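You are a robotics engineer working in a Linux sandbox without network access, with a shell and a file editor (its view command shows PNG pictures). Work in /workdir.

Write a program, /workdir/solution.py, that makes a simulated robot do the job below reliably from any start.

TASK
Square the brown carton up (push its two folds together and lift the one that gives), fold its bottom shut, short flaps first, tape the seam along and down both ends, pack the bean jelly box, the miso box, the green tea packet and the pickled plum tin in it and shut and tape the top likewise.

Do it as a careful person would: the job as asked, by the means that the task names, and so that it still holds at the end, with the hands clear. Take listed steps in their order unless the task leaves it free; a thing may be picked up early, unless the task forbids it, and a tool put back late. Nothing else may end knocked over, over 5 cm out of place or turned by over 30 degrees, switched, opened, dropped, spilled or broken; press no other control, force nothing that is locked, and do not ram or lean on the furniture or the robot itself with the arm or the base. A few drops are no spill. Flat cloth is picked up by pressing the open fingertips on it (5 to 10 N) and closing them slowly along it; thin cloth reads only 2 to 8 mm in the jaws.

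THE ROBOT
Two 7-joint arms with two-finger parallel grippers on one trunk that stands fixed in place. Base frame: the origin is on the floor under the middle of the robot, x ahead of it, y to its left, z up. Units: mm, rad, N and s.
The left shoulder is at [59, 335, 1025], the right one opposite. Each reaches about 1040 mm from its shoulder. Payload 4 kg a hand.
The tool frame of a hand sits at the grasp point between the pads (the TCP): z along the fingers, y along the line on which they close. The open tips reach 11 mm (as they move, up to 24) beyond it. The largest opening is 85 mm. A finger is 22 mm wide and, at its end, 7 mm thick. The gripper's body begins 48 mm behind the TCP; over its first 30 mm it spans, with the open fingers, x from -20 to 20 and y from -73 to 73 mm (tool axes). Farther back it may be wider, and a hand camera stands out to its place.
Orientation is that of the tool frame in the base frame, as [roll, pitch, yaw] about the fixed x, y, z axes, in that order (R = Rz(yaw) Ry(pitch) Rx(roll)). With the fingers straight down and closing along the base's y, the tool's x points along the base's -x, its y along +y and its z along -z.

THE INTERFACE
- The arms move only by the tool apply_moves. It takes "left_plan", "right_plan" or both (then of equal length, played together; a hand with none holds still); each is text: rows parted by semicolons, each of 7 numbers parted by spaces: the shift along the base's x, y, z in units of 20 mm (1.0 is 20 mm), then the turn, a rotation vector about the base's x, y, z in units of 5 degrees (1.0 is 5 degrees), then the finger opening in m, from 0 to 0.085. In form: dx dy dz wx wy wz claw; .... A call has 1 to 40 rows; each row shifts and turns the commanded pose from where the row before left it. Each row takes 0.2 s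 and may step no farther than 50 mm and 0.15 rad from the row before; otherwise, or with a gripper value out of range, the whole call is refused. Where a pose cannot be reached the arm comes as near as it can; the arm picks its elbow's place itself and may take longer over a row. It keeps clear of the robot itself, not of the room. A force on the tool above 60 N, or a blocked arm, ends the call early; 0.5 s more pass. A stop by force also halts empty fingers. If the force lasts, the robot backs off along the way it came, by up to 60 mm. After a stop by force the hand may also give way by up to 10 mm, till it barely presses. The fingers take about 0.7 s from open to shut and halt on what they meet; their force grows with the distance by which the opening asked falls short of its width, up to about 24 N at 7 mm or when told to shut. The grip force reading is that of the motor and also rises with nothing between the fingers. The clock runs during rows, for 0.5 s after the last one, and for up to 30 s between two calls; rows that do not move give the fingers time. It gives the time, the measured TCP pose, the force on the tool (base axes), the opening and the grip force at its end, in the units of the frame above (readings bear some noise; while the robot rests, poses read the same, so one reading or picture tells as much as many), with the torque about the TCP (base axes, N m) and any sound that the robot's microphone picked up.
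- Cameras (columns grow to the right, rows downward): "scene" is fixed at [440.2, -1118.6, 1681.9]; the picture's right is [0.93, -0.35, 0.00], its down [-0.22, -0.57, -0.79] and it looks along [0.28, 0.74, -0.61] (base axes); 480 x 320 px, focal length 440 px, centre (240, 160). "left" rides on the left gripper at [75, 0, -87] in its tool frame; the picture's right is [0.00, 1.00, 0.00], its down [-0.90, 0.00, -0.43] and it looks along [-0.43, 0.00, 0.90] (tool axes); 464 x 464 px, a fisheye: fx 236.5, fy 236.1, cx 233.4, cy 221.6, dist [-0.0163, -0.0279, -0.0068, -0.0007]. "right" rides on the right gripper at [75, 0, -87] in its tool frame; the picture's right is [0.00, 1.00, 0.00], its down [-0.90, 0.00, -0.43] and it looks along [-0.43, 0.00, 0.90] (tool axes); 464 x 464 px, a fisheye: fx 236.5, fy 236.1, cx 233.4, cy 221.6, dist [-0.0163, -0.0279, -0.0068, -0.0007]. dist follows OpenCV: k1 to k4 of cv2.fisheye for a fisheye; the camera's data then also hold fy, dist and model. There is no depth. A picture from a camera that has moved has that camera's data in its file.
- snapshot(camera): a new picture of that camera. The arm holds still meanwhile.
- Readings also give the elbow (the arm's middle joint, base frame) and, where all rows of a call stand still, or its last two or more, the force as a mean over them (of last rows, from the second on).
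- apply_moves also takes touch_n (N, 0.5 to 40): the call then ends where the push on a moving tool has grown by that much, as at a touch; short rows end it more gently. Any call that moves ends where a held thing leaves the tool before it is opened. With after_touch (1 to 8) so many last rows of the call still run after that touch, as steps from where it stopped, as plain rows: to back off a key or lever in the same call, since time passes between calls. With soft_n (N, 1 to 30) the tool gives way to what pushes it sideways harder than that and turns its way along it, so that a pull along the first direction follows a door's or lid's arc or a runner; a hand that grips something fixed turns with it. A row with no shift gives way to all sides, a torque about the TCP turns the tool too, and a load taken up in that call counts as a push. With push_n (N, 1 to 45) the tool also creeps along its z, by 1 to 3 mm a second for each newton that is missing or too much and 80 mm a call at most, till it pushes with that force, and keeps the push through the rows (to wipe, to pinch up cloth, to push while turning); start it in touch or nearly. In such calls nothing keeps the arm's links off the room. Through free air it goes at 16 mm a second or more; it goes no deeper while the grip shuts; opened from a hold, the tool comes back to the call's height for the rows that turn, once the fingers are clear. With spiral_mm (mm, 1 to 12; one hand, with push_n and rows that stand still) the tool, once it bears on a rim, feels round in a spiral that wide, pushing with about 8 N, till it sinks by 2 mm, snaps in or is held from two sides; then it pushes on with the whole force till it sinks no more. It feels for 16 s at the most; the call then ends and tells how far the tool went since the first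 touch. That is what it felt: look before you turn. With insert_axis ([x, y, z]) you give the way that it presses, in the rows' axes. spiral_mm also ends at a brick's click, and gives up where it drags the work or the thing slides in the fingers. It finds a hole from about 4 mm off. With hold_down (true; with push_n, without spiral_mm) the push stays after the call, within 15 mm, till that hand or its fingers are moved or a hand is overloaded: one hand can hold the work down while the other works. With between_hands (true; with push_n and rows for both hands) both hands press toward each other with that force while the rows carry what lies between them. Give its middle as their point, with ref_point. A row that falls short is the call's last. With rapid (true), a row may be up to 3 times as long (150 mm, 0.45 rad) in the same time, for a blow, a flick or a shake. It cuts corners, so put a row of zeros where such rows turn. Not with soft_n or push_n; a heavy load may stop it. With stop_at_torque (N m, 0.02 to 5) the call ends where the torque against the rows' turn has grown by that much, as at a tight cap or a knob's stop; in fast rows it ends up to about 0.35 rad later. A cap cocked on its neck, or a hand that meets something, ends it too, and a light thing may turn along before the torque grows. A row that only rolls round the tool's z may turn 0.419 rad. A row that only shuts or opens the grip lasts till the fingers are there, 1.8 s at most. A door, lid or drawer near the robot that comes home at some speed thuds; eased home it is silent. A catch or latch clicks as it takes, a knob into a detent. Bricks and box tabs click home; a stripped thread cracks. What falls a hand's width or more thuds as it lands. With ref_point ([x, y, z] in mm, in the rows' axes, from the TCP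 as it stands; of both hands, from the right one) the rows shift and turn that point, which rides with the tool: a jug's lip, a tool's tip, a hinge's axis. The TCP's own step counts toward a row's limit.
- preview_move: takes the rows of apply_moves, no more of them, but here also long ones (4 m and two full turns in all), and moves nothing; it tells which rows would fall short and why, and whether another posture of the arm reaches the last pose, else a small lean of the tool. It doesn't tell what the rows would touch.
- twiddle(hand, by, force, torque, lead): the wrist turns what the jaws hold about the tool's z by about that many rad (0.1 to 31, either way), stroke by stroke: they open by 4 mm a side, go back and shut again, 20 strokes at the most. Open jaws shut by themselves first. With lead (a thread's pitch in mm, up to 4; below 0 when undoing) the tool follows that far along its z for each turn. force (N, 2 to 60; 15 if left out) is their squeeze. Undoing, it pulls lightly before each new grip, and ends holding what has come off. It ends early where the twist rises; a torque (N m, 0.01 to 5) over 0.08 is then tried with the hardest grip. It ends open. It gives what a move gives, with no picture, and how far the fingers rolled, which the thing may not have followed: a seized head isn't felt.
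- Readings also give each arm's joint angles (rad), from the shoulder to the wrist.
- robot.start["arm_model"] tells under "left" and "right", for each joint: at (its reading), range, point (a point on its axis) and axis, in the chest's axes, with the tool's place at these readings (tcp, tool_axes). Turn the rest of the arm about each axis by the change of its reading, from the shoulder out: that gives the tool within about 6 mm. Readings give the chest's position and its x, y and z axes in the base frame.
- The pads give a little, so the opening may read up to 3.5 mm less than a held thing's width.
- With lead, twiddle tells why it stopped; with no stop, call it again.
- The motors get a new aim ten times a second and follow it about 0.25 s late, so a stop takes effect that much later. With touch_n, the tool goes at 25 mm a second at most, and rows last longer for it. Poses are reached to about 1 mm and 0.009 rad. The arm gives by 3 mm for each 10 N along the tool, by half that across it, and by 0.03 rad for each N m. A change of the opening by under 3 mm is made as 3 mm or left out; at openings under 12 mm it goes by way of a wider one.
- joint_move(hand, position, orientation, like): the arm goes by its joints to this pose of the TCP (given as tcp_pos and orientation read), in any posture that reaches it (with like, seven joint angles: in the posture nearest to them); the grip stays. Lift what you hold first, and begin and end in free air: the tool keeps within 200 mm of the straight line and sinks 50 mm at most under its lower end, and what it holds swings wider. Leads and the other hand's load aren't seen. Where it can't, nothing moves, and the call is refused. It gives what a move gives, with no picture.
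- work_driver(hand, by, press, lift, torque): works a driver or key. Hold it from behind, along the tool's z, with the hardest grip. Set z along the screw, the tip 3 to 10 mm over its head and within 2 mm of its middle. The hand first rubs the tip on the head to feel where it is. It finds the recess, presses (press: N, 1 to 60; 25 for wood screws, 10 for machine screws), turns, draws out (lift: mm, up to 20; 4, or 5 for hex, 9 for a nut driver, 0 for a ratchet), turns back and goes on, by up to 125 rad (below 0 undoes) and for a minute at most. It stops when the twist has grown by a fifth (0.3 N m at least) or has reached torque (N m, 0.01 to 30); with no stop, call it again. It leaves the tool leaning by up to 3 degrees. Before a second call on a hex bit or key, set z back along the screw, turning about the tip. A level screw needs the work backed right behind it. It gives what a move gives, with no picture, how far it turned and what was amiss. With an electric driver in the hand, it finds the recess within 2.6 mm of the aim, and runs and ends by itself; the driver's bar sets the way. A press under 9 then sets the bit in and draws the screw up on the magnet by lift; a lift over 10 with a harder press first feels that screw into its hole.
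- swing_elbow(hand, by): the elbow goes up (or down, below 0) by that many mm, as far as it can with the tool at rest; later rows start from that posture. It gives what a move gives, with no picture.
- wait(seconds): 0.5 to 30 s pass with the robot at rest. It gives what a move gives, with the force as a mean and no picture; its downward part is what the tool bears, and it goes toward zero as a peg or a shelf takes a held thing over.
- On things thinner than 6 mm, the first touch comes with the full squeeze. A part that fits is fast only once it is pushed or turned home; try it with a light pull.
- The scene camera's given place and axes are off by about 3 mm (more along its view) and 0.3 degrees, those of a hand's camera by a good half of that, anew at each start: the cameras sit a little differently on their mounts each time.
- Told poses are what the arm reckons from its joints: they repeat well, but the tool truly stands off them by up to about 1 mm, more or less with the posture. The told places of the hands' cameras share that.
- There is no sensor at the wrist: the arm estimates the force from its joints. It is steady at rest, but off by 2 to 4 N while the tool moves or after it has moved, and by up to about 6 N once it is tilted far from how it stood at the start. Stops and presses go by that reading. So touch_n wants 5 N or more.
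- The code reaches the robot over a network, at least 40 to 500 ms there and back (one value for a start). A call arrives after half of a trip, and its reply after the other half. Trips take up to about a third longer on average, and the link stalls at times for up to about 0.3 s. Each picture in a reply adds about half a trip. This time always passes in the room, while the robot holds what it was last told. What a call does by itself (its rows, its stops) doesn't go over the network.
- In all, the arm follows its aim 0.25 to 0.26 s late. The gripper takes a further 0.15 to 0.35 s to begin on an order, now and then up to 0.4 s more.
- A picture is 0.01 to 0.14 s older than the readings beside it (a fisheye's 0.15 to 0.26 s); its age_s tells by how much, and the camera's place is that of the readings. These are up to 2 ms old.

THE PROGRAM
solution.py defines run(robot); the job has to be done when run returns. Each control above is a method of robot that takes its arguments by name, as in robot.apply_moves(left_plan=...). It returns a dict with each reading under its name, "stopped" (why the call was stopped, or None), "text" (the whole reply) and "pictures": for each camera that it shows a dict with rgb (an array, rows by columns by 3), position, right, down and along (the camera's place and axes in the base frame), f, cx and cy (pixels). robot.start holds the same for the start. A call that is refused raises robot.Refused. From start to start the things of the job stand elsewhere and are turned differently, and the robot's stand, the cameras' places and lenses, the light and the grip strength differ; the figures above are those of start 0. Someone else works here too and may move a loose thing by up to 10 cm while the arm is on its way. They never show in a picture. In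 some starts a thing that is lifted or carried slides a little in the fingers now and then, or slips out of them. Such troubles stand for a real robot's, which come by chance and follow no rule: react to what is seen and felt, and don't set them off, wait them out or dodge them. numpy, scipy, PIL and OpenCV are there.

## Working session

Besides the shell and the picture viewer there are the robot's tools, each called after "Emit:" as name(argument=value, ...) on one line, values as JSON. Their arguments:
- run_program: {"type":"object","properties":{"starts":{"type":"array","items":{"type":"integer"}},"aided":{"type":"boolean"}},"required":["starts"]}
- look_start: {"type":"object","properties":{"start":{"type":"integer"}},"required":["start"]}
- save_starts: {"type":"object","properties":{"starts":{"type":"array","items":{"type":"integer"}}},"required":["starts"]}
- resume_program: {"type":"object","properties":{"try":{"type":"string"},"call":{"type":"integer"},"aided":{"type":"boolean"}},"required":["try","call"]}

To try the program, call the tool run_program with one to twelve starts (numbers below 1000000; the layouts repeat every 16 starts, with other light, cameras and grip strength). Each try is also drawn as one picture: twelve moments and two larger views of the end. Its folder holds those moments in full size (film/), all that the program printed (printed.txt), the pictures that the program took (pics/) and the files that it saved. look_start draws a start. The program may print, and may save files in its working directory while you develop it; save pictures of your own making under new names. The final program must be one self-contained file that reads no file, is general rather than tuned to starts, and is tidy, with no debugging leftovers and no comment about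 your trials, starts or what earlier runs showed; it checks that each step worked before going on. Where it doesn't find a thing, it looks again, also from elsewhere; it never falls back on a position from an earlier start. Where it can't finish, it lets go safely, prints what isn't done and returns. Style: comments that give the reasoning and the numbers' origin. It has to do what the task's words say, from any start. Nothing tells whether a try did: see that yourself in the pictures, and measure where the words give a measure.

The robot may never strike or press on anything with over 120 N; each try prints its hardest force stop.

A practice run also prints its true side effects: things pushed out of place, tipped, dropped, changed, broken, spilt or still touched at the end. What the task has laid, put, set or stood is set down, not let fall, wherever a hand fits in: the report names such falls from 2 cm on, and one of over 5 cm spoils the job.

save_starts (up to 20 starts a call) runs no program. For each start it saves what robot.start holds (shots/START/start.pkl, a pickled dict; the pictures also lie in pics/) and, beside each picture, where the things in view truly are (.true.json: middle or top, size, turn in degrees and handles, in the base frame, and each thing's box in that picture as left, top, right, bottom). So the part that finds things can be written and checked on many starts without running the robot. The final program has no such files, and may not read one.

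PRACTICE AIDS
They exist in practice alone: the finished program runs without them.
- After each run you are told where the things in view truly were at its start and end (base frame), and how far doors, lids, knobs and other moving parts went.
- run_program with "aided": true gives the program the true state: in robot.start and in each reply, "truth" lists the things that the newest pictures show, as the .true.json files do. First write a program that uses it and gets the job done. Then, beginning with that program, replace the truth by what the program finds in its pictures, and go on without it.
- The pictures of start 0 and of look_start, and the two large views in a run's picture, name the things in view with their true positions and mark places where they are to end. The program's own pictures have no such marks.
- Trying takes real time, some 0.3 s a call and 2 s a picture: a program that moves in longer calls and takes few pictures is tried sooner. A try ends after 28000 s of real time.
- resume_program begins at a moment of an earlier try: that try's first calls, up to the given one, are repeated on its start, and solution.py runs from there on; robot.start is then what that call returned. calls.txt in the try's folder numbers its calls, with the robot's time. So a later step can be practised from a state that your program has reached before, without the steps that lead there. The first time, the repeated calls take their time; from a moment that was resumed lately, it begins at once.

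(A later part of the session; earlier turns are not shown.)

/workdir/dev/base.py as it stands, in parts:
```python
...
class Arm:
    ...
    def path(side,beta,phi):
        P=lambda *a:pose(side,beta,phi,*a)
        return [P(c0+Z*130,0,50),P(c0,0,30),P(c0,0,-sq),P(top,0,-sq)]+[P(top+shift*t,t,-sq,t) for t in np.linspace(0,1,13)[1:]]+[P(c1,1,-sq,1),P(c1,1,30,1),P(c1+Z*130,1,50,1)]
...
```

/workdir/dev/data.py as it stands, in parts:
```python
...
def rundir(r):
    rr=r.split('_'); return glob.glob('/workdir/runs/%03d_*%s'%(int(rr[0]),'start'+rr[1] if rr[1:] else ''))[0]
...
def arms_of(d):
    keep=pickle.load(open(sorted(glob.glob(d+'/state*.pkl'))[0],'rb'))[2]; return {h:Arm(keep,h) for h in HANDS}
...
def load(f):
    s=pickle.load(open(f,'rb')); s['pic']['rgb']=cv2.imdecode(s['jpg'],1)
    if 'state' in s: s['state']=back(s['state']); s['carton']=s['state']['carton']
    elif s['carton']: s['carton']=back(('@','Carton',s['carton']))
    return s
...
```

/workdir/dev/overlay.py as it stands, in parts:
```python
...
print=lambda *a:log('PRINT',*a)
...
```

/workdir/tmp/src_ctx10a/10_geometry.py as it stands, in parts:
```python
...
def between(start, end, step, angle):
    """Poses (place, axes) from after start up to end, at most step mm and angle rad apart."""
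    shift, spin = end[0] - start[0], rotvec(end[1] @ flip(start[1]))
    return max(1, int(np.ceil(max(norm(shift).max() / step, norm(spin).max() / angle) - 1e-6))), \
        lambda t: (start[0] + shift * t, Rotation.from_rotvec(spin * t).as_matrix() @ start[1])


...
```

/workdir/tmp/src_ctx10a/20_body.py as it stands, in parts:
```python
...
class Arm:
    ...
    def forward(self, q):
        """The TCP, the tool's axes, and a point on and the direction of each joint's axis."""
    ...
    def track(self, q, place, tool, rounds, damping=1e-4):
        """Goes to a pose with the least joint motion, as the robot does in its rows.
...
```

```bash
cd /workdir && sed -n 345,690p src/80_job.py; cat src/90_run.py
```

```text
            axis = carton.axes[:, index] * np.sign(carton.axes[:, index] @ heading(self.room.yaw / 2 + 90))
            senses = [s for s in (1, -1) if (turn(axis, 90 * s) @ carton.axes[:, 2])[2] * end > -0.5]
            wanted = wrap(self.seam + 90 * index - bearing(axis), 180)
            for yaw, spot in ((np.clip(wanted, -25, 25), self.spot), (0, carton.centre)):
                for driver, sense in itertools.product(self.nearest(carton.centre), senses):
                    yield (plan_quarter_turn, carton, axis, sense, driver, yaw, spot, self.around)

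        plan = self.prepare("turn the carton", plans)
        self.bot.play(plan, "near")
        self.bot.play(plan, "take", step=5)
        self.bot.play(plan, "turn", step=12, angle=0.07)
        self.bot.play(plan, "set", step=5)
        self.bot.play(plan, "leave")
        unturned, self.carton = self.carton, plan.outcome()
        self.see_carton(unturned.but(centre=level(self.carton.centre, unturned.centre[2])))

    def stand(self, end):
        """Turns the carton till its end (+1 or -1, in its present frame) is up."""
        for _ in range(5):
            upright = self.carton.axes[2]
            if upright[2] * end > 0.7:
                return
            self.quarter_turn(0 if abs(upright[1]) > 0.7 else 1, end)
        raise Trouble("the carton would not turn")

    def put_in_place(self):
        """Draws the standing carton to the spot, its seam the right way; and sets it square, unless tape does that."""
        def plans():
            carton = self.carton
            upright = [i for i in range(4) if carton.flaps[1, i] < 15]
            for yaw in sorted((self.seam, self.seam + 180), key=lambda a: abs(wrap(a - bearing(carton.axes[:, 0])))):
                goal = carton.turned(turn(Z, yaw - bearing(carton.axes[:, 0])), level(self.spot, carton.centre[2]))
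                for wall in sorted(upright, key=lambda i: norm(carton.wall(i)[0] - bot.arms[hand].shoulder) + 100 * (i % 2)):
                    walls = {hand: wall, OTHER[hand]: (wall + 2) % 4} if both else {hand: wall}
                    yield plan_drag, walls, carton, goal.but(skew=90) if both else goal, self.around

        bot = self.bot
        for attempt in range(5):
            self.carton = self.carton.facing(self.seam)
            off, turned = norm(level(self.carton.centre - self.spot)), abs(bearing(self.carton.axes[:, 0]) - self.seam)
            askew = self.carton.flaps[0].min() < 45 and abs(self.carton.skew - 90) > 2.2 + attempt / 4
            if off < 14 and turned < 4 and not askew:
                return
            both = askew and off < 40 and turned < 12
            hand = self.nearest(self.spot)[1 if both else 0]
            if not both:
                self.stand_back(OTHER[hand])
            plan = self.prepare("move the carton", plans)
            bot.play(plan, "near", step=12)
            bot.grip(**dict.fromkeys(plan.ways, 0))
            bot.play(plan, "drag", "set", gap=0, step=12, angle=0.07)
            bot.grip(**dict.fromkeys(plan.ways, 26))
            bot.play(plan, "leave")
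            self.carton = plan.outcome()
            self.see_carton()
        raise Trouble("the carton would not go to its place")

    def deepest(self, wall):
        """How far a short flap can be folded in before its tip meets what is packed."""
        inward = self.carton.axes[:, 0] * (2 - wall)
        tops = [corners(thing.solids())[..., 2].max() for thing in self.contents() if (thing.centre - self.carton.centre) @ inward > 0]
        room = self.carton.flap(wall)[0][2] - max(tops, default=0) - 3
        return 90 + np.degrees(np.arcsin(min(room / FLAP, 0.45)))

    def crease(self):
        """Folds each short flap in, so that it stays more than half shut."""
        bot = self.bot
        for _ in range(5):
            self.put_in_place()
            wall = min((1, 3), key=lambda i: (self.carton.flaps[1, i] > 45, self.deepest(i)))
            if self.carton.flaps[1, wall] > 45:
                return
            hand = self.nearest(self.carton.centre)[0]
            if self.carton.flaps[1].max() < 10:
                self.stand_back(OTHER[hand])
            plan = self.prepare("fold a short flap", lambda: [(plan_crease, hand, self.carton, wall, self.deepest(wall) - less, self.around)
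                                                             for less in (0, 8)])
            bot.play(plan, "near")
            bot.play(plan, "fold", step=6, angle=0.06)
            if self.check_there(hand, 9):
                bot.call("wait", seconds=8)     # for the crease to take its set
            bot.play(plan, "leave", step=12)
            self.carton = plan.outcome()
            self.see_flaps([wall])
        raise Trouble("a short flap would not fold")

    def fold_long(self, plan, hand):
        """Folding a long flap takes up to 15 N; far more means that it has met a short flap's edge."""
        bot, self.folds[hand] = self.bot, plan
        bot.play(plan, "near", only=hand, step=10)
        if bot.play(plan, "fold", only=hand, step=6, angle=0.06, touch_n=32):
            raise Trouble("a long flap jammed")
        bot.play(plan, "press", only=hand, step=6)

    def fold_three(self):
        """Folds the short flaps, and one hand holds them down till the other one has folded a long flap onto them."""
        if self.busy:       # it has been tried before, and the flaps have sprung back since
            self.busy, self.carton = set(), self.carton.folded([1, 3], 0.6 * SPANNED)
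            self.see_flaps([0, 1, 2, 3])
        self.crease()
        bot, (holder, helper) = self.bot, self.nearest(self.carton.centre)
        plan = self.prepare("fold a long flap", lambda: [(plan_long_flap, helper, self.carton, self.around, wall)
                                                         for wall in sorted((1, 3), key=self.deepest)])
        bot.play(plan, "over", only=holder)
        bot.play(plan, "catch", "span", only=holder, step=5, angle=0.05)
        self.carton, self.busy = self.carton.folded([1, 3], SPANNED), {holder}
        self.see_carton()
        plan.follow(plan.result, self.carton)
        self.fold_long(plan, helper)
        bot.play(plan, "withdraw", only=holder)
        bot.play(plan, "turn", only=helper, step=6)
        self.carton, self.busy = plan.outcome(), {helper}

    def fold_last(self):
        """Folds the other long flap, and leaves the left hand holding them all."""
        bot, hand = self.bot, next(h for h in HANDS if h not in self.busy)
        later = bot.arms["left"].balls(self.folds["left"].joints["left"][-1], 62) if hand == "right" else bot.balls("right")
        plan = self.prepare("fold a long flap", lambda: [(plan_long_flap, hand, self.carton, self.around, None, later)])
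        self.fold_long(plan, hand)
        bot.play(plan, "turn", step=6, angle=0.06)
        bot.play(self.folds["left"], "spread", "hold", only="left", step=5)
        bot.play(self.folds["right"], "leave", only="right")
        self.holding, self.busy = self.folds["left"].poses("spread")["left"][-1], {"left"}
        self.carton = self.carton.folded([0, 1, 2, 3], 90)
        self.see_carton()

    def slide_gun(self, goal):
        """goal() gives where the gun is to lie."""
        bot = self.bot
        plan = self.prepare("slide the tape gun", lambda: [(plan_gun_slide, self.things[GUN], goal(), self.around(without=[GUN]))], GUN, "right")
        self.take(plan, "on", GUN, "right", 22)
        bot.play(plan, "slide", gap=0, step=8, angle=0.04)
        bot.grip(right=50)
        bot.play(plan, "leave")
        self.things[GUN], self.taken = plan.outcome(), None

    def take_gun(self):
        """The gun is carried by a steep grip; where the arm doesn't reach that, it first slides the gun nearer."""
        def excess():
            way = bot.arms["right"].shoulder - at_gun(self.things[GUN], grip, 0).back(WRIST).place
            return unit(level(way)), norm(way) - REACH[1] + 20

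        def nearer():
            home.append(self.things[GUN])
            return home[-1].turned(np.eye(3), home[-1].centre + excess()[0] * (excess()[1] + 15))

        bot, grip, home = self.bot, gun_grip(), []
        if excess()[1] > 0:
            self.slide_gun(nearer)
            if not self.gun_taken:      # else it has only fallen there
                self.gun_home = self.gun_home or home[-1]
        plan = self.prepare("take the tape gun", lambda: [(plan_gun, self.things[GUN], grip, self.around())], GUN, "right")
        self.take(plan, "on", GUN, "right", 22)
        lying = self.things.pop(GUN)
        self.gun_taken = self.gun_taken or lying
        self.hold_gun(grip)
        bot.carrying.add("right")
        bot.play(plan, "up", gap=0, step=10)
        self.see_grip()

    def roll(self, plan, stage, into):
        """Rolls tape onto an end of the carton, and gives the shift into it that this took.

        The tape sticks only under a steady push. So the roller goes a little at a time, and its aim is
        corrected till the arm gives by 5 mm (6 N). Tape that sticks is heard coming off the roll.
        """
        bot, since, extra = self.bot, len(self.bot.heard), 0
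        for give in (5, 8):
            for pose in plan.poses(stage)["right"]:
                bot.go({"right": [pose + into * extra]}, step=6)
                extra = np.clip(extra + give - (bot.told["right"].place - bot.place("right")) @ into, 0, give + 2)
            if self.check_heard("rip", since):
                return {"right": into * extra}
        raise Trouble("the tape did not stick to the carton's end")

    def tape(self):
        if not self.grip:
            self.take_gun()
        bot, solids, far = self.bot, self.around(), self.carton.axes[:, 0]
        for _ in range(4):
            plan = best_plan(bot, "tape the seam", [(plan_tape, self.carton, self.grip, self.holding, solids)])
            bot.begin(plan, solids)
            if self.see_grip():
                break
        self.roll(plan, "up", -far)
        since = len(bot.heard)
        bot.play(plan, "on", step=6, angle=0.05)
        if not self.check_heard("rip", since):
            raise Trouble("the tape did not stick to the flaps")
        bot.play(plan, "make way", step=12)
        bot.play(plan, "brace", step=6)
        bot.play(plan, "along", step=7, angle=0.05)
        shift, since = self.roll(plan, "down", far), len(bot.heard)
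        for stage in ("cut", "cut again", None):
            if self.check_heard("snap", since):
                break
            if not stage:
                raise Trouble("the blade did not cut the tape")
            bot.play(plan, stage, shift=shift, step=4, angle=0.03)
        bot.play(plan, "leave", step=10)
        bot.play(plan, "let go")
        self.busy, bot.trail = set(), []

    def put_gun_back(self):
        if not self.grip:
            self.take_gun()
        bot, solids = self.bot, self.around()
        self.see_grip()
        self.stand_back("left")
        for _ in range(4):
            grip = self.grip
            self.hold_gun(None)     # the plan is to bring the gun to the table, not to keep it clear of it
            try:
                plan = best_plan(bot, "put the tape gun back", [(plan_gun, self.gun_taken, grip, solids, 0)])
            finally:
                self.hold_gun(grip)
            bot.begin(plan, solids)
            if self.see_grip():
                break
        lying = plan.poses("on")["right"][0]
        bot.go({"right": [lying + Z * 15]})
        bot.go({"right": [lying + Z * -2]}, step=3)
        bot.carrying.clear()
        self.hold_gun(None)
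        self.things[GUN], self.gun_taken, self.taken = self.gun_taken, None, None
        bot.grip(right=50)
        bot.go({"right": [p.opened(50) for p in plan.poses("start", "hover")["right"][::-1]]})
        bot.trail = []
        self.see_thing(GUN, "right")

    def finish_seam(self):
        """Puts the gun back and looks whether the tape holds; without it the flaps would stand at 55 degrees."""
        if self.gun_taken:
            self.put_gun_back()
        self.carton = self.carton.folded([0, 2], 90)
        self.see_carton()
        if self.see_flaps([0, 2]) < 70:
            raise Trouble("the tape does not hold the flaps")
        self.carton = self.carton.folded([0, 2], 90)

    def slide_gun_home(self):
        if self.gun_home:
            self.slide_gun(lambda: self.gun_home)

    def foot(self, name):
        """Where a thing is to stand. The hand fits in only on the carton's middle line, so there is a stack toward each end.

        They are kept as low as can be, for the short flaps must dip in to take a crease. With 12 mm
        left to the end walls, the longest things stand 16 mm apart.
        """
        def stacked(ends):
            """With the rest put toward these ends: how high it all gets, and where this thing stands."""
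            spans = [(*np.sort(c[:, 0])[[0, -1]], c[:, 2].max()) for t in self.packed.values() for c in [np.vstack(corners(t.solids()))]]
            for (length, _, height), end in zip(sizes, ends):
                along, floor = end * min(LONG / 2 - 12 - length / 2, 62), SUNK - HIGH / 2
                under = [span for span in spans if span[0] - 4 < along + length / 2 and along - length / 2 < span[1] + 4]
                if under:
                    low, high, floor = max(under, key=lambda span: span[2])
                    along = np.clip((low + high) / 2, -abs(along), abs(along))
                spans.append((along - length / 2, along + length / 2, floor + height))
            low, high, top = spans[-len(sizes)]
            return round(max(span[2] for span in spans)), vec((low + high) / 2, 0, top - sizes[0][2])

        rest = [name] + [other for other in GOODS if other in self.things and other != name]
        sizes = [self.things[other].outline()[0] for other in rest]
        return self.carton.centre + self.carton.axes @ min(map(stacked, itertools.product((1, -1), repeat=len(rest))), key=lambda s: s[0])[1]

    def pack(self, name):
        if name in self.packed:
            return
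        bot, (hand, other) = self.bot, self.nearest(self.things[name].centre)
        self.stand_back(other)
        self.see_carton()
        self.put_in_place()
        carton = self.carton
        plan = self.prepare("pack the " + name, lambda: [(plan_pack, hand, self.things[name], carton, self.foot(name),
                                                          self.around(without=[TRAY]), self.around(without=[name]))], name, hand)
        width = self.things[name].outline()[0][1]
        self.take(plan, "near", name, hand, width)
        bot.carrying.add(hand)
        bot.play(plan, "lift", gap=0, step=12)
        plan.follow(carton, carton)
        bot.play(plan, "carry", gap=0, step=18)
        self.see_carton()
        if not plan.follow(carton, self.carton) or bot.play(plan, "in", gap=0, step=10, touch_n=12):
            raise Trouble("the way into the carton was not free")
        # A touch that comes much too early is the other stack's edge: then the thing goes down nearer to its end wall.
        foot = (plan.outcome().centre - self.carton.centre) @ self.carton.axes
        shift, down = {hand: 0 * Z}, plan.poses("down")[hand][0]
        bot.go({hand: [down.opened(0) - 3 * Z]}, step=4, touch_n=7)
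        if (bot.place(hand) - down.place)[2] > 15:
            shift[hand] = self.carton.axes[:, 0] * np.sign(foot[0]) * 8
            bot.go({hand: [bot.told[hand] + 8 * Z, bot.told[hand] + 8 * Z + shift[hand]]}, step=4)
            bot.go({hand: [down.opened(0) - 3 * Z + shift[hand]]}, step=4, touch_n=7)
        bot.carrying.clear()
        self.note_packed(plan.outcome().moved(np.append(shift[hand][:2], 0)))
        bot.grip(**{hand: width + 9})
        bot.trail = []
        bot.play(plan, "leave", shift=shift, step=15)

    def recover(self):
        """After trouble the hands go back, and what they had picked up and no longer hold is looked for."""
        self.bot.retreat()
        if self.taken and not self.bot.carrying:
            self.hold_gun(None)
            self.find_fallen(*self.taken)

    def manage(self, name, step):
        """Tells whether a step got done. After trouble it is begun anew, from how things then stand."""
        for attempt in range(4):
            try:
                if attempt:
                    self.recover()
                step()
                self.bot.trail = []
                return True
            except (Trouble, self.bot.robot.Refused) as trouble:
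                print("As I went to %s: %s." % (name, trouble))
        return False

    def give_up(self):
        """Puts down what is held and takes the hands off the carton."""
        def let_go(hand):
            self.bot.go({hand: [self.bot.told[hand].back(60) + Z * 60]}, touch_n=25)

        steps = [self.bot.retreat] + [lambda hand=hand: let_go(hand) for hand in self.busy]
        for step in steps + [lambda: self.grip and self.put_gun_back(), self.slide_gun_home]:
            with contextlib.suppress(Trouble, self.bot.robot.Refused):
                step()

    def steps(self):
        def seal(end):
            return [("fold the %s's short flaps and a long one" % end, self.fold_three), ("fold its last flap", self.fold_last),
                    ("tape the " + end, self.tape), ("put the tape gun back and check the seam", self.finish_seam)]

        return ([("find the things", self.survey), ("choose where to work", self.choose_spot), ("square the carton", self.square),
                 ("stand the carton bottom up", lambda: self.stand(-1)), ("put it in place", self.put_in_place)]
                + seal("bottom")
                + [("turn the carton over", lambda: self.stand(-1)), ("put it in place", self.put_in_place)]
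                + [("pack the " + name, lambda name=name: self.pack(name)) for name in GOODS]
                + seal("top") + [("slide the tape gun home", self.slide_gun_home)])


def run(robot):
    job = Job(robot)
    steps = job.steps()
    for k, (name, step) in enumerate(steps):
        if not job.manage(name, step):
            job.give_up()
            print("Not done: %s." % "; ".join(name for name, _ in steps[k:]))
            return
    print("The carton is packed, and taped shut at both ends.")
```

```bash
cd /workdir && cat tmp/a5.py; echo ------; cat tmp/x_jm.py; echo -----; cat dev/overlay.py | head -120; echo ----; cat dev/build.py
```

```text
import sys,re; sys.path.insert(0,'dev')
from data import *
arm=arms_of(rundir('61_0'))['right']
def sv(q):
    now,ax,pts,ja=arm.forward(np.atleast_2d(q)); J=np.concatenate([np.cross(ja,now[:,None]-pts)/1000,ja*.3],2)
    return np.linalg.svd(J)[1][:,-1]
D=[x for f in glob.glob('runs/063*/jm.pkl') for x in pickle.load(open(f,'rb'))]
np.set_printoptions(precision=2,suppress=True)
print(len(D),sum(x[2] is None for x in D))
R=np.array([(x[2] is None,sv(x[1])[0],sv(x[0])[0],sv(np.linspace(x[0],x[1],30)).min(),x[0][5]*x[1][5]<0,0 if x[2] is None else np.abs(x[2]-x[1]).max(),x[1][3],abs(x[1][5])) for x in D])
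for c,name,edges in ((1,'goal sv',(0,.02,.03,.04,.05,.06,.08,1)),(2,'start sv',(0,.02,.03,.04,.05,.06,.08,1)),(3,'path sv',(0,.01,.02,.03,.04,.05,.06,.08,1)),(4,'cross',(-1,.5,2)),(6,'q4',(0,.7,.9,1.2,3)),(7,'q6',(0,.1,.2,.3,.45,.7,3))):
    print(name,' '.join('<%.2f: %d/%d(%d)'%(b,R[m,0].sum(),m.sum(),(R[m,5]>.2).sum()) for a,b in zip(edges,edges[1:]) for m in [(R[:,c]>a)&(R[:,c]<=b)]))
for x in [x for x in D if x[2] is None][:14]: print(x[0],x[1],sv(x[0]),sv(x[1]))
def info(a,b):
    P,T,pts,_=arm.forward(np.linspace(a,b,21)); e=Rotation.from_matrix(T[-1]).as_euler('xyz')
    return np.r_[P[-1],norm(P[-1]-arm.shoulder),P[0,2]-P[-1,2],min(P[0,2],P[-1,2])-P[:,2].min(),T[-1][2,2]*100,arm.elbow_rise(pts)[-1],np.degrees(e[1]),np.degrees(norm(rotvec(T[0]@T[-1].T))),norm(P[0]-P[-1]),P[-1,2]-pts[-1,3,2]]
F=np.array([info(x[0],x[1]) for x in D]); np.set_printoptions(precision=0,linewidth=200)
print('x y z dist drop sink zz rise pitch turn way above_elbow'); print(F[R[:,0]>0]); print(np.percentile(F[R[:,0]==0],[0,5,50,95,100],axis=0))
------

def jm_test(self):
    b=self.bot; rng=np.random.default_rng(int(abs(b.place('right')[0])*10)); S=self.around(); arm=b.arms['right']; out=[]
    b.begin(best_plan(b,'aside',[(plan_aside,'left',Pose(vec(300,450,1150),aim(180,0),85),S,b.balls('right'))]),S); other=b.balls('left'); self.take_gun()
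    def free(q):
        c,s=arm.body(q,85); f=np.minimum(distance(c,S,200),distance_to_balls(c,other)-60)-s[:,0]
        return f.min()>30 and norm(c[:,:3,None]-c[:,None,len(LINKS)::3]).min()>160 and arm.elbow_rise(arm.forward(q)[2]).min()>55
    for k in range(150):
        q0=b.joints('right')
        for _ in range(3000):
            q=q0+rng.uniform(-1,1,7)*(.3,.2,.4,.35,1.1,0,.8); q[5]=np.clip(q0[5]+rng.uniform(-1.3,1.3),-1.1,1.1)
            q=A(.3,1.05,-.5,.75,-1.3,0,0)+rng.uniform(-1,1,7)*(.2,.1,.5,.15,.9,.7,.6)
            if k<4: q=(q0+A(.21,.9,-.56,.67,-.62,.44,.46))/2 if k==0 else A(.21,1.12,-.56,.67,-.62,.44,.46) if k<3 else A(.16,1.09,-.98,.7,-1.91,-.47,.44); break
            if .55<q[3]<1.5 and abs(q[4])<2.4 and abs(q[6])<2.4 and .3<q[1]<1.3 and abs(q[2])<1.2 and abs(q[0])<1.2 and free(np.linspace(q0,q,8)[1:]): break
        else: break
        p,T=(a[0] for a in arm.forward(q[None])[:2])
        try:
            r=b.robot.joint_move(hand='right',position=p.tolist(),like=q.tolist(),orientation=Rotation.from_matrix(T).as_euler('xyz').tolist()); b.last={**b.last,**r}; out.append((q0,q,b.joints('right')))
        except b.robot.Refused as e: out.append((q0,q,None))
    pickle.dump(out,open('jm.pkl','wb'))
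AFTER[0]=jm_test
-----


# ================= DEV OVERLAY =================
import pickle, time, json, base64, traceback
np.set_printoptions(precision=1, suppress=True, linewidth=220)
_log=open('log.txt','w') if not globals().get('MOCK') else None
def log(*a):
    s=' '.join(str(x) for x in a)
    if _log: _log.write(s+'\n'); _log.flush()
    else: LOG.append(s)
A=lambda *a:np.array(a,float)
_call=Bot.call
def call(self,control,**kw):
    q0=np.round(self.joints(kw['hand']),2).tolist() if 'hand' in kw else 0
    try: _call(self,control,**kw)
    except Slipped: self.n+=1; log('   SLIPPED at call',self.n,control,self.last['stopped'],{h:(self.place(h),self.gap(h)) for h in HANDS}); raise
    except Exception as e: log('   REFUSED',control,str(e)[:60],kw.get('hand'),q0,np.round(kw.get('like',0),2).tolist()); raise
    self.n=getattr(self,'n',0)+1
    known=('clock','left_','right_','chest','left joints','right joints','stops so far')
    ex=' | '.join(l.split('; the commanded')[0] for l in self.last['text'].split('\n') if l and not l.startswith(known))
    if control=='joint_move':
        e=np.abs(self.joints(kw['hand'])-kw['like']).max()
        if e>.35 or self.last['stopped']: log('   jm',kw['hand'],'off by %.2f'%e,q0,np.round(kw['like'],2).tolist(),np.round(self.joints(kw['hand']),2).tolist(),ex[:150])
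    elif control=='apply_moves': self.ex=getattr(self,'ex','')+ex
Bot.call=call
_go=Bot.go
def go(self,ways,*a,**kw):
    self.ex=''
    try: return _go(self,ways,*a,**kw)
    finally:
        if VERBOSE and (getattr(self,'tag','') not in('','near','leave') or self.ex or max(norm(self.place(h)-ways[h][-1].place) for h in ways)>3): log('  %3d %5.0f %-9s'%(self.n,self.last['clock'],getattr(self,'tag','')[:9]),' '.join('%s e%s F%s g%.0f%s'%(h[0].upper(),np.round(self.place(h)-ways[h][-1].place).astype(int),np.round(self.force(h)).astype(int),self.gap(h),self.qd.get(h,'')) for h in ways),self.ex[:130])
        self.tag=''; self.qd={}
Bot.go=go; Bot.qd={}
_play=Bot.play
def play(self,plan,*st,**kw):
    st=[s_ for s_ in st if s_ in plan.stages]
    if not st: return False
    if len(st)>1 and set(st[:-1])&set(FILM):
        for s_ in st: r=play(self,plan,s_,**kw)
        return r
    self.tag='+'.join(st); r=_play(self,plan,*st,**kw)
    k=max(i for i,s in enumerate(plan.stages) if s in st)
    for h in [kw['only']] if kw.get('only') else plan.ways:
        d=np.abs(self.joints(h)-plan.joints[h][k]).max()
        if d>.25: log('      joints of',h,'off plan by %.2f'%d,np.round(self.joints(h),2).tolist(),np.round(plan.joints[h][k],2).tolist())
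    if set(st)&set(FILM): self.job.film(st)
    return r
Bot.play=play
def explain(p,bot):
    out=[]; name=lambda k:next(s for s in p.stages[k:] if s)+str(k)
    if not p.best:
        for h,way in p.ways.items():
            arm=bot.arms[h]; sc=np.minimum(1,np.min([arm.stretch(q.place+q.press,q.tool) for q in way],0)); t=[h,'reach',int((sc>.05).sum())]
            for k in range(len(way)):
                al=np.flatnonzero(sc>.05)
                if not len(al): break
                c,r,w=p.placed(arm,h,k,al); v=(distance(c,p.solids[k])-r)/w; sc[al]=np.minimum(sc[al],v.min(1)); n=int((sc>.05).sum())
                if n<.6*len(al):
                    i=v.min(1).argmax(); j=v[i].argmin(); t+=[name(k),n,'b%s s%d'%(arm.hand(way[k].gap)[j,:3].astype(int),np.argmin([distance(c[i,j][None],x[None])[0] for x in p.solids[k]]))]
            out.append(' '.join(map(str,t)))
        return ' ; '.join(out)
    B={}
    for h,way in p.ways.items():
        arm=bot.arms[h]; i=p.best[h]; B[h]=[]
        for k,q in enumerate(way):
            c,sz=arm.body(p.joints[h][k][None],q.gap); c=c[0]; B[h].append((c,sz)); v=(distance(c,p.solids[k])-sz[:,0])/sz[:,1]; j=v.argmin()
            bn=lambda j:'link%d'%j if j<len(LINKS) else str(arm.hand(q.gap)[j-len(LINKS),:3].astype(int))
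            out+=[(v[j],'%s %s %s s%d'%(h[0],name(k),bn(j),np.argmin([distance(c[j][None],x[None])[0] for x in p.solids[k]]))),(arm.stretch((q.place+q.press)[i],q.tool[i]),h[0]+' reach '+name(k)),(arm.ease(p.joints[h][k][None],h in p.through)[0],h[0]+' ease '+name(k)+str(np.round(p.joints[h][k],1)))]
            still=([bot.balls(OTHER[h])]+[b for f,b in p.other.items() if f<=k])[-1]
            if len(p.ways)==1 and still is not None:
                v=(distance_to_balls(c,still)-8-sz[:,0])/sz[:,1]; out.append((v.min(),'%s still %s %s'%(h[0],name(k),bn(v.argmin()))))
    if len(B)==2:
        for k,((c,s_),(d,t)) in enumerate(zip(B['left'],B['right'])):
            v=(cdist(c,d)-s_[:,:1]-t[:,0]-8)/np.maximum(s_[:,1:],t[:,1]); i,j=np.unravel_index(v.argmin(),v.shape); out.append((v.min(),'apart %s %s-%s'%(name(k),'link%d'%i if i<8 else bot.arms['left'].hand(p.ways['left'][k].gap)[i-8,:3].astype(int),'link%d'%j if j<8 else bot.arms['right'].hand(p.ways['right'][k].gap)[j-8,:3].astype(int))))
    seen=set(); r=[]
    for v,t in sorted(out):
        key=t[:5] if t.split()[1] in('reach','ease','still') or t.startswith('apart') else t[0]
        if key not in seen and len(r)<3 and v<1: seen.add(key); r.append('%.2f %s'%(v,t))
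    return ' ; '.join(r)
_choose=Plan.choose
def choose(self,bot):
    _choose(self,bot); t='%.2f'%self.score if self.best else 'reach'
    if self.parent or self.count>1000: bot.tried[-1]+='>'+t; bot.plans[-1]=max(self,bot.plans[-1],key=lambda p:p.merit)
    else: bot.tried.append(t); bot.plans.append(self)
    return self
Plan.choose=choose
_best=best_plan
def best_plan(bot,what,plans,*a):
    bot.tried=[]; bot.plans=[]; t=time.time()
    try: p=_best(bot,what,plans,*a)
    except Trouble:
        log(' PLAN FAIL',what,bot.tried)
        for q in bot.plans[:6]: log('      why:',explain(q,bot))
        raise
    d=lambda h:(lambda z:'%s az%d ln%d'%(h[0],bearing(-z),np.degrees(np.arccos(-z[2]))))(p.ways[h][len(p.stages)//2].tool[p.best[h]][:,2])
    if what!='stand back' or p.score<.7: log(' plan',what,'=%.2f'%p.score,' '.join(bot.tried),'%.0fs'%(time.time()-t),[d(h) for h in p.ways])
    if p.score<.7: log('      why:',explain(p,bot))
    bot.plan=p; return p
def record(self,cam):
    b=self.bot; b.cur={t['name']:t for t in b.last.get('truth',[])}
    if b.n!=b.Tn+1: b.T={}
    b.Tn=b.n; b.T.update(b.cur)
    pickle.dump(dict(n=b.n,cam=cam,step=self.stepname,pic={k:v for k,v in b.last['pictures'][cam].items() if k!='rgb'},jpg=cv2.imencode('.png',b.last['pictures'][cam]['rgb'])[1],truth=b.cur,
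        q={h:b.joints(h) for h in HANDS},gap={h:b.gap(h) for h in HANDS},state=state(self)),open('shot%03d.pkl'%b.n,'wb')); return b.cur
def snap(self,cam): self.bot.call('snapshot',camera=cam); return record(self,cam)
_view=Scene.view
def view(self,hand): v=_view(self,hand); record(self,hand); return v
Scene.view=view
def flaps_text(T):
    return ' '.join('%s=%g'%(''.join(w[:2] for w in n.split()[2:]),t['now']) for n,t in T.items() if 'now' in t and (n.endswith('left wall') or 'flap' in n and abs(t['now'])>.9))
def film(self,st):
    T=snap(self,'scene'); c=truth_carton(T); o=''
    if c is not None:
        c=renamed(c,self.carton); d=(c.centre-self.carton.centre)@self.carton.axes; o='off %s %s'%(np.round(d).astype(int),np.round(np.degrees(rotvec(self.carton.axes.T@c.axes))).astype(int))
    log('      ##',flaps_text(T),o)
Job.film=film
def truth_carton(T,old=None):
    from scipy.optimize import least_squares
    P={n[13:]:t for n,t in T.items() if n.startswith('brown carton ') and 'pivot' in t}; names=('front','left','back','right')
    if len(P)<3 or not any('wall' in n for n in P) or not any('flap' in n for n in P): return None
----
import sys,glob,base64,argparse,pickle,py_compile
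def source(): return ''.join(open(f).read() for f in sorted(glob.glob('/workdir/src/*.py')))
def dev(last=99,truth=True,resume='',film=(),verbose=True,mock=False,extra=''):
    return source()+'\nLAST=%d; TRUTH=%r; RESUME=%r; FILM=%r; VERBOSE=%r; MOCK=%r; LOG=[]\n'%(last,truth,resume,tuple(film),verbose,mock)+open('/workdir/dev/overlay.py').read()+extra
if __name__=='__main__':
    a=argparse.ArgumentParser(); a.add_argument('--final',action='store_true'); a.add_argument('--last',type=int,default=99); a.add_argument('--see',action='store_true'); a.add_argument('--resume',nargs=2); a.add_argument('--film',default=''); a.add_argument('--extra'); a=a.parse_args()
    r=''
    if a.resume:
        rr=a.resume[0].split('_'); d=glob.glob('/workdir/runs/%03d_*%s'%(int(rr[0]),'start'+rr[1] if rr[1:] else ''))[0]; raw=open(d+'/state%02d.pkl'%int(a.resume[1]),'rb').read(); r=base64.b64encode(raw).decode(); print(d.split('/')[-1],'call',pickle.loads(raw)[1]['_n'])
    open('/workdir/solution.py','w').write(source() if a.final else dev(a.last,not a.see,r,a.film.split(','),extra=open(a.extra).read() if a.extra else ''))
    py_compile.compile('/workdir/solution.py',doraise=True)
```

```bash
cd /workdir && sed -n 120,220p dev/overlay.py | cut -c1-260; cat > tmp/a6.py <<'E'
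import sys,re; sys.path.insert(0,'dev')
from data import *
arm=arms_of(rundir('61_0'))['right']
D=[x for f in glob.glob('runs/063*/jm.pkl') for x in pickle.load(open(f,'rb'))]
np.set_printoptions(precision=2,suppress=True,linewidth=200)
def pose(q): return [a[0] for a in arm.forward(q[None])[:2]]
for q0,q1,r in D[:50]:
    n,line=between(pose(q0),pose(q1),10,.03); q=q0[None]
    for t in np.linspace(0,1,n+1)[1:]: q,e,_=arm.track(q,*line(t),3)
    print(q0,q1,'REF' if r is None else '%.2f %.2f'%(np.abs(r-q1).max(),np.abs(r-q[0]).max()), '' if r is None else r, 'z%.0f>%.0f'%(pose(q0)[0][2],pose(q1)[0][2]))
E
python3 tmp/a6.py | head -40
```

```text
    if len(P)<3 or not any('wall' in n for n in P) or not any('flap' in n for n in P): return None
    w=next(n for n in P if 'wall' in n); skew=P[w]['now']; skew=180-skew if w=='back wall' else skew
    flaps=np.array([[P.get('%s %s flap'%(n,m),{}).get('now',np.nan) for n in names] for m in('bottom','top')],float)
    def res(x):
        c=Carton(x[:3],Rotation.from_rotvec(x[3:]).as_matrix(),skew); r=[]
        for n,t in P.items():
            i=names.index(n.split()[0]); mid,out,_,_=c.wall(i)
            if 'wall' in n: r+=[mid+out*CARD/2-t['centre'],(-c.axes[:,2]-t['axis'])*100]
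            else:
                e=int('top' in n); r+=[c.flap(i,e)[0]+out*CARD/2-t['pivot'],(np.cross(out,c.axes[:,2])*(2*e-1)-t['axis'])*100]
        return np.concatenate(r)
    up=-unit(A(*P[w]['axis'])); o=np.cross(up,[.3,.5,.81])
    f=min((least_squares(res,np.r_[P[w]['centre'],rotvec(frame(up,turn(up,a)@o))],max_nfev=15) for a in(0,120,240)),key=lambda f:f.cost)
    if np.abs(f.fun).max()>4: log('   truth fit residual',np.abs(f.fun).max())
    return Carton(f.x[:3],Rotation.from_rotvec(f.x[3:]).as_matrix(),skew,flaps)
def renamed(c,old):
    """the same carton in the naming nearest to old"""
    best=None
    for sa,su in itertools.product((1,-1),repeat=2):
        al,up=c.axes[:,0]*sa,c.axes[:,2]*su; ax=np.column_stack([al,np.cross(up,al),up]); f=c.flaps[::su]
        f=f[:,[0 if sa*su>0 else 2,1 if sa>0 else 3,2 if sa*su>0 else 0,3 if sa>0 else 1]]
        o=Carton(c.centre,ax,c.skew if su>0 else 180-c.skew,f); s=np.trace(ax.T@old.axes)
        if best is None or s>best[0]: best=s,o
    o=best[1]; o.flaps=np.where(np.isnan(o.flaps),old.flaps,o.flaps); return o
def change(a,b): return norm(a.centre-b.centre),np.degrees(norm(rotvec(a.axes@b.axes.T)))
def true_thing(name,t):
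    c=A(*t['centre'])
    return Thing(GUN if 'gun' in name else TRAY if 'tray' in name else name,c,turn(Z,t['yaw'])@turn(Y,t['tilt']))
def vs_truth(self,t):
    T=self.bot.T; I=lambda v:np.round(v).astype(int)
    if t.name=='carton':
        c=truth_carton(T)
        if c is None: return '(no truth)',0
        c=renamed(c,t); e=t.centre-c.centre; a=np.degrees(norm(rotvec(t.axes@c.axes.T))); df=np.abs(np.clip(c.flaps,-5,90)-np.clip(t.flaps,-5,90)).max()
        return 'err %s %.0fdeg skew %.1f/%.1f'%(I(e),a,t.skew,c.skew)+(' flaps %s/%s'%(I(t.flaps).tolist(),I(c.flaps).tolist()) if df>5 else ''),max(norm(e)/4.5,a/2,abs(t.skew-c.skew)/2,df/8)
    x=T.get({GUN:'red tape gun',TRAY:'green tray'}.get(t.name,t.name))
    if not x: return '(no truth)',0
    e=t.centre-x['centre']; a=wrap(bearing(t.axes[:,0])-x['yaw'],360 if t.name==GUN else .01 if t.name==TIN else 180)
    return 'err %s %.0fdeg tilt %g'%(I(e),a,x['tilt']),max(norm(e)/4.5,abs(a)/3)
_find=find
def find(*a):
    t,f=_find(*a); JOB[0].bot.fit='%.2f/%.0f/%.1f'%(f.support,f.worth,f.grasp)
    if not f.convincing(): log('      unconvincing',t.name,'call',JOB[0].bot.n,JOB[0].bot.fit,vs_truth(JOB[0],t)[0])
    return t,f
JOB=[]
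def watch(name,which):
    f=getattr(Scene,name)
    def g(self,*a,**k):
        old=which(self,*a); r=f(self,*a,**k); t=which(self,*a); txt,bad=vs_truth(self,t); d=change(t,old)
        if bad>1 or d[0]>6 or d[1]>3 or name=='see_flaps': log('   %s%s %s call %d moved %.0fmm %.0fdeg %s %s'%('!!'*int(bad>2),name,t.name,self.bot.n,*d,txt,self.bot.fit))
        return r
    setattr(Scene,name,g)
def held_gun(self,*a):
    b=self.bot; ax=b.tool('right')@self.grip[1].T; return Thing(GUN,b.place('right')-ax@self.grip[0],ax)
_grip=Scene.see_grip
def see_grip(self):
    r=_grip(self); t=self.bot.T.get('red tape gun'); g=self.grip
    log('   grip call %d place %s slant %.0f stayed %s centre err %s'%(self.bot.n,g[0],np.degrees(np.arctan2(-g[1][2,2],g[1][0,2])),r,t and np.round((held_gun(self).centre-t['centre'])@held_gun(self).axes))); return r
_survey=Scene.survey
def survey(self):
    _survey(self); r=self.room; log('room',r.corner,r.yaw,self.greys)
    for t in [self.carton,*self.things.values()]:
        txt,bad=vs_truth(self,t)
        if bad>1: log('   survey',t.name,txt)
if not MOCK:
    watch('see_carton',lambda s,*a:s.carton); watch('see_flaps',lambda s,*a:s.carton); watch('see_thing',lambda s,n,*a:s.things[n]); Scene.see_grip=see_grip; Scene.survey=survey
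def state(job):
    def plain(o):
        if isinstance(o,(Carton,Thing,Room,Pose)): return ('@',type(o).__name__,plain(o.__dict__))
        if isinstance(o,dict): return {k:plain(v) for k,v in o.items()}
        return o
    return plain({**{k:v for k,v in job.__dict__.items() if k not in('bot','folds')},'_told':job.bot.told,'_carry':job.bot.carrying,'_n':job.bot.n})
def restore(job,s):
    def back(o):
        if isinstance(o,tuple) and len(o)==3 and isinstance(o[0],str) and o[0]=='@':
            x=object.__new__(globals()[o[1]]); x.__dict__.update(back(o[2])); return x
        if isinstance(o,dict): return {k:back(v) for k,v in o.items()}
        return o
    s=back(s); b=job.bot; b.told,b.carrying,b.n=s.pop('_told'),s.pop('_carry'),s.pop('_n'); job.__dict__.update(s); job.hold_gun(s.get('grip'))
_init,_steps,_run=Job.__init__,Job.steps,run
def init(job,robot):
    first=0
    if RESUME: first,s,start=pickle.loads(base64.b64decode(RESUME)); robot.start.update(start)
    _init(job,robot); b=job.bot; b.n=0; b.job=job; b.T={}; b.Tn=-1; b.fit=''; b.first=first; JOB[:]=[job]; job.stepname=''
    if RESUME: restore(job,s)
def save(job,k,name=None):
    if not MOCK: pickle.dump((k,state(job),{x:job.bot.robot.start[x] for x in('arm_model','chest position','chest axes')}),open('state%02d.pkl'%(name or k),'wb'))
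AFTER={}
def steps(job):
    def wrapped(k,name,step):
        def f():
            b=job.bot; again=job.stepname==name and getattr(b,'k',-1)==k; b.k=k
            if not again: save(job,k)
            log('== %d %s  call %d  t=%.0f%s'%(k,name,b.n,b.last['clock'],' AGAIN'*again)); job.stepname=name
            try: step()
            except Exception as e:
                log('FAILED',k,name,'call',b.n,repr(e)[:200],'' if isinstance(e,Trouble) else traceback.format_exc()[-700:]); b.fails=getattr(b,'fails',0)+1; save(job,k,50+b.fails)
                if MOCK: raise RuntimeError
                raise
            if k==1: log('   spot',job.spot,job.seam)
            if k in AFTER and not MOCK: AFTER[k](job)
[ 0.25  1.1  -0.24  0.66 -0.03  0.93  0.5 ] [ 0.23  1.   -0.4   0.66 -0.33  0.68  0.48] 0.01 0.06 [ 0.23  1.   -0.41  0.66 -0.31  0.69  0.47] z893>1071
[ 0.23  1.   -0.41  0.66 -0.31  0.69  0.47] [ 0.21  1.12 -0.56  0.67 -0.62  0.44  0.46] 0.03 0.11 [ 0.21  1.12 -0.55  0.67 -0.65  0.45  0.47] z1071>1079
[ 0.21  1.12 -0.55  0.67 -0.65  0.45  0.47] [ 0.21  1.12 -0.56  0.67 -0.62  0.44  0.46] 0.02 0.01 [ 0.21  1.12 -0.54  0.66 -0.64  0.45  0.47] z1079>1079
[ 0.21  1.12 -0.54  0.66 -0.64  0.45  0.47] [ 0.16  1.09 -0.98  0.7  -1.91 -0.47  0.44] REF  z1079>1121
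[ 0.21  1.12 -0.54  0.66 -0.64  0.45  0.47] [ 0.29  1.15 -0.09  0.8  -1.42  0.33 -0.26] 0.02 0.36 [ 0.28  1.15 -0.09  0.8  -1.42  0.33 -0.24] z1079>972
[ 0.28  1.15 -0.09  0.8  -1.42  0.33 -0.24] [ 0.31  0.99 -0.88  0.63 -1.97  0.07  0.36] 0.76 0.60 [ 0.32  1.17 -0.43  0.68 -1.35  0.2  -0.41] z971>1361
[ 0.32  1.17 -0.43  0.68 -1.35  0.2  -0.41] [ 0.19  1.03 -0.65  0.67 -2.15  0.25  0.32] 0.59 0.61 [ 0.32  1.34 -0.42  0.69 -1.56  0.21 -0.24] z1069>1311
[ 0.32  1.34 -0.42  0.69 -1.56  0.21 -0.24] [ 0.16  0.95 -0.68  0.65 -1.62  0.46  0.42] 0.46 0.48 [ 0.27  1.39 -0.5   0.68 -1.57  0.29 -0.04] z913>1392
[ 0.27  1.39 -0.5   0.68 -1.57  0.29 -0.04] [ 0.16  1.06 -0.91  0.88 -1.63  0.64 -0.19] 0.31 0.33 [ 0.22  1.38 -0.67  0.76 -1.57  0.47 -0.12] z902>1318
[ 0.22  1.38 -0.67  0.76 -1.57  0.47 -0.12] [ 0.49  1.14 -0.25  0.75 -1.27 -0.37  0.6 ] REF  z967>1036
[ 0.22  1.38 -0.67  0.76 -1.57  0.47 -0.12] [ 0.35  1.11 -0.44  0.77 -0.41  0.63  0.41] 0.01 0.33 [ 0.36  1.11 -0.43  0.76 -0.41  0.63  0.41] z967>955
[ 0.36  1.11 -0.43  0.76 -0.41  0.63  0.41] [ 0.2   1.14 -0.08  0.74 -1.72 -0.55  0.43] REF  z955>995
[ 0.36  1.11 -0.43  0.76 -0.41  0.63  0.41] [ 0.29  1.09 -0.15  0.88 -0.56  0.34  0.18] 0.01 0.09 [ 0.29  1.09 -0.14  0.89 -0.57  0.34  0.19] z955>911
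[ 0.29  1.09 -0.14  0.89 -0.57  0.34  0.19] [ 0.3   1.15 -0.6   0.64 -0.42 -0.69 -0.5 ] 0.26 0.79 [ 0.3   1.41 -0.55  0.65 -0.47 -0.6  -0.49] z912>1252
[ 0.3   1.41 -0.55  0.65 -0.47 -0.6  -0.49] [ 0.31  0.96 -0.76  0.81 -1.13 -0.41  0.14] 0.65 0.73 [ 0.31  1.57 -0.52  0.65 -0.48 -0.59 -0.51] z963>1229
[ 0.31  1.57 -0.52  0.65 -0.48 -0.59 -0.51] [ 0.19  0.96 -0.96  0.61 -0.49 -0.18 -0.12] 0.62 0.68 [ 0.29  1.58 -0.59  0.64 -0.41 -0.55 -0.47] z794>1414
[ 0.29  1.58 -0.59  0.64 -0.41 -0.55 -0.47] [ 0.24  1.02 -0.41  0.66 -0.47 -0.6  -0.56] 0.56 0.53 [ 0.28  1.58 -0.52  0.64 -0.46 -0.56 -0.48] z796>1336
[ 0.28  1.58 -0.52  0.64 -0.46 -0.56 -0.48] [ 0.11  1.08 -0.38  0.77 -0.73 -0.63  0.22] 0.46 0.47 [ 0.22  1.54 -0.46  0.7  -0.59 -0.59 -0.2 ] z788>1178
[ 0.22  1.54 -0.46  0.7  -0.59 -0.59 -0.2 ] [ 0.38  1.03 -0.04  0.65 -1.76 -0.6  -0.57] 0.45 0.57 [ 0.27  1.38 -0.32  0.65 -1.32 -0.58 -0.29] z782>1141
[ 0.27  1.38 -0.32  0.65 -1.32 -0.58 -0.29] [ 0.26  0.98 -0.44  0.79 -0.44  0.25  0.05] REF  z855>1120
[ 0.27  1.38 -0.32  0.65 -1.32 -0.58 -0.29] [ 0.12  0.96 -0.13  0.86 -1.57  0.18  0.07] REF  z855>1125
[ 0.27  1.38 -0.32  0.65 -1.32 -0.58 -0.29] [ 0.33  1.09 -0.34  0.81 -1.51 -0.43  0.4 ] 0.25 0.24 [ 0.3   1.34 -0.35  0.75 -1.43 -0.48  0.18] z855>1021
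[ 0.3   1.34 -0.35  0.75 -1.43 -0.48  0.18] [ 0.48  0.97 -0.32  0.69 -1.62 -0.67  0.31] 0.36 0.35 [ 0.39  1.34 -0.34  0.72 -1.55 -0.58  0.27] z825>1168
[ 0.39  1.34 -0.34  0.72 -1.55 -0.58  0.27] [ 0.11  1.01 -0.56  0.87 -0.57 -0.65  0.1 ] 0.56 0.43 [ 0.28  1.36 -0.45  0.78 -1.12 -0.62  0.2 ] z828>1230
[ 0.28  1.36 -0.45  0.78 -1.12 -0.62  0.2 ] [ 0.38  1.11 -0.09  0.74 -1.84 -0.7   0.12] 0.28 0.31 [ 0.33  1.33 -0.28  0.73 -1.57 -0.7   0.18] z849>1001
[ 0.33  1.33 -0.28  0.73 -1.57 -0.7   0.18] [ 0.28  0.97 -0.61  0.78 -0.58 -0.49  0.28] 0.58 0.53 [ 0.32  1.34 -0.41  0.74 -1.16 -0.6   0.35] z831>1295
[ 0.32  1.34 -0.41  0.74 -1.16 -0.6   0.35] [ 0.33  1.03 -0.54  0.66 -0.82 -0.19  0.45] 0.44 0.46 [ 0.32  1.47 -0.47  0.69 -1.1  -0.46  0.5 ] z873>1233
[ 0.32  1.47 -0.47  0.69 -1.1  -0.46  0.5 ] [ 0.18  0.95 -0.32  0.63 -0.69 -0.69  0.01] 0.54 0.53 [ 0.3   1.5  -0.44  0.68 -0.98 -0.54  0.37] z774>1392
[ 0.3   1.5  -0.44  0.68 -0.98 -0.54  0.37] [ 0.2   1.12 -0.1   0.64 -0.58 -0.53 -0.52] 0.56 0.44 [ 0.27  1.52 -0.31  0.66 -0.84 -0.53  0.05] z776>1226
[ 0.27  1.52 -0.31  0.66 -0.84 -0.53  0.05] [ 0.2   1.09 -0.56  0.69 -0.69 -0.22  0.38] 0.40 0.43 [ 0.23  1.49 -0.41  0.7  -0.72 -0.38  0.19] z782>1173
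[ 0.23  1.49 -0.41  0.7  -0.72 -0.38  0.19] [ 0.11  1.04 -0.06  0.72 -2.09 -0.21  0.12] 0.59 0.53 [ 0.13  1.36 -0.28  0.72 -1.5  -0.3   0.1 ] z782>1089
[ 0.13  1.36 -0.28  0.72 -1.5  -0.3   0.1 ] [ 0.17  1.04 -0.97  0.79 -0.89  0.49  0.02] 0.51 0.99 [ 0.13  1.37 -0.66  0.77 -1.15 -0.02  0.17] z819>1265
[ 0.13  1.37 -0.66  0.77 -1.15 -0.02  0.17] [ 0.32  1.12 -0.05  0.67 -0.59 -0.04  0.6 ] REF  z865>1082
[ 0.13  1.37 -0.66  0.77 -1.15 -0.02  0.17] [ 0.17  1.09 -0.43  0.64 -0.4   0.09  0.36] REF  z865>1140
[ 0.13  1.37 -0.66  0.77 -1.15 -0.02  0.17] [ 0.19  1.08 -0.78  0.88 -1.41  0.3  -0.33] 0.24 0.24 [ 0.17  1.31 -0.74  0.86 -1.35  0.21 -0.18] z865>1168
[ 0.17  1.31 -0.74  0.86 -1.35  0.21 -0.18] [ 0.11  1.   -0.81  0.7  -1.86  0.61  0.47] 0.02 0.23 [ 0.11  1.01 -0.82  0.69 -1.84  0.61  0.46] z942>1430
[ 0.11  1.01 -0.82  0.69 -1.84  0.61  0.46] [ 0.43  1.13 -0.5   0.81 -0.42  0.66  0.33] 0.01 0.44 [ 0.44  1.13 -0.5   0.81 -0.42  0.65  0.33] z1423>939
[ 0.44  1.13 -0.5   0.81 -0.42  0.65  0.33] [ 0.11  0.96 -0.64  0.84 -0.6   0.6   0.19] 0.02 0.01 [ 0.11  0.95 -0.62  0.84 -0.62  0.61  0.2 ] z939>1136
[ 0.11  0.95 -0.62  0.84 -0.62  0.61  0.2 ] [ 0.16  1.09 -0.88  0.68 -1.87 -0.5  -0.4 ] REF  z1137>1103
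[ 0.11  0.95 -0.62  0.84 -0.62  0.61  0.2 ] [ 0.16  1.04 -0.23  0.73 -1.18  0.37  0.07] 0.03 0.42 [ 0.17  1.04 -0.21  0.73 -1.21  0.38  0.08] z1137>1107
```

```bash
cd /workdir && ls runs/063_start125/ && sed -n 30,50p runs/063_start125/calls.txt | cut -c1-420; tail -5 runs/063_start125/log.txt | cut -c1-300; sed -n 220,240p dev/overlay.py | cut -c1-260
```

```text
calls.txt
film
film.png
jm.pkl
log.txt
pics
printed.txt
shot003.pkl
shot004.pkl
shot011.pkl
shot013.pkl
shot020.pkl
shot022.pkl
shot026.pkl
solution.py
state00.pkl
state01.pkl
30 75.7 s joint_move
31 77.9 s joint_move
32 79.4 s joint_move
33 81.9 s joint_move
34 83.4 s joint_move
35 89.4 s joint_move
36 91.9 s joint_move
37 95.9 s joint_move
38 96.6 s joint_move
39 97.8 s joint_move
40 99.4 s joint_move
41 101.3 s joint_move
42 104.2 s joint_move
43 106.7 s joint_move
44 108.2 s joint_move
45 110.3 s joint_move
46 112.5 s joint_move
47 114.7 s joint_move
48 116.2 s joint_move
49 118.2 s joint_move
50 120.2 s joint_move
   23    60 on        R e[-1  1  0] F[0 0 1] g50 
   25    65 up        R e[-1  0  0] F[ 0  0 -5] g22 
   grip call 26 place [-52.1 -18.    0. ] slant 51 stayed False centre err [-2. -0. -1.]
PRINT The carton is packed, and taped shut at both ends.
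== END call 26 t=158 {'rip': 0, 'snap': 0}
            if k in AFTER and not MOCK: AFTER[k](job)
        return name,f
    return [wrapped(k,*s) for k,s in enumerate(_steps(job))][job.bot.first:LAST+1]
Job.__init__,Job.steps=init,steps
print=lambda *a:log('PRINT',*a)
def run(robot):
    try: _run(robot)
    except Exception:
        if not MOCK: log('CRASH',traceback.format_exc()[-500:])
        return
    job=JOB[0]; b=job.bot; save(job,min(LAST,98)+1); log('== END call %d t=%.0f'%(b.n,b.last['clock']),{w:b.heard.count(w) for w in('rip','snap')})

_route=find_route
def find_route(arm,start,goal,*a):
    r=_route(arm,start,goal,*a)
    if r is None: log('   no route',np.round(start,2).tolist(),np.round(goal,2).tolist())
    return r
```

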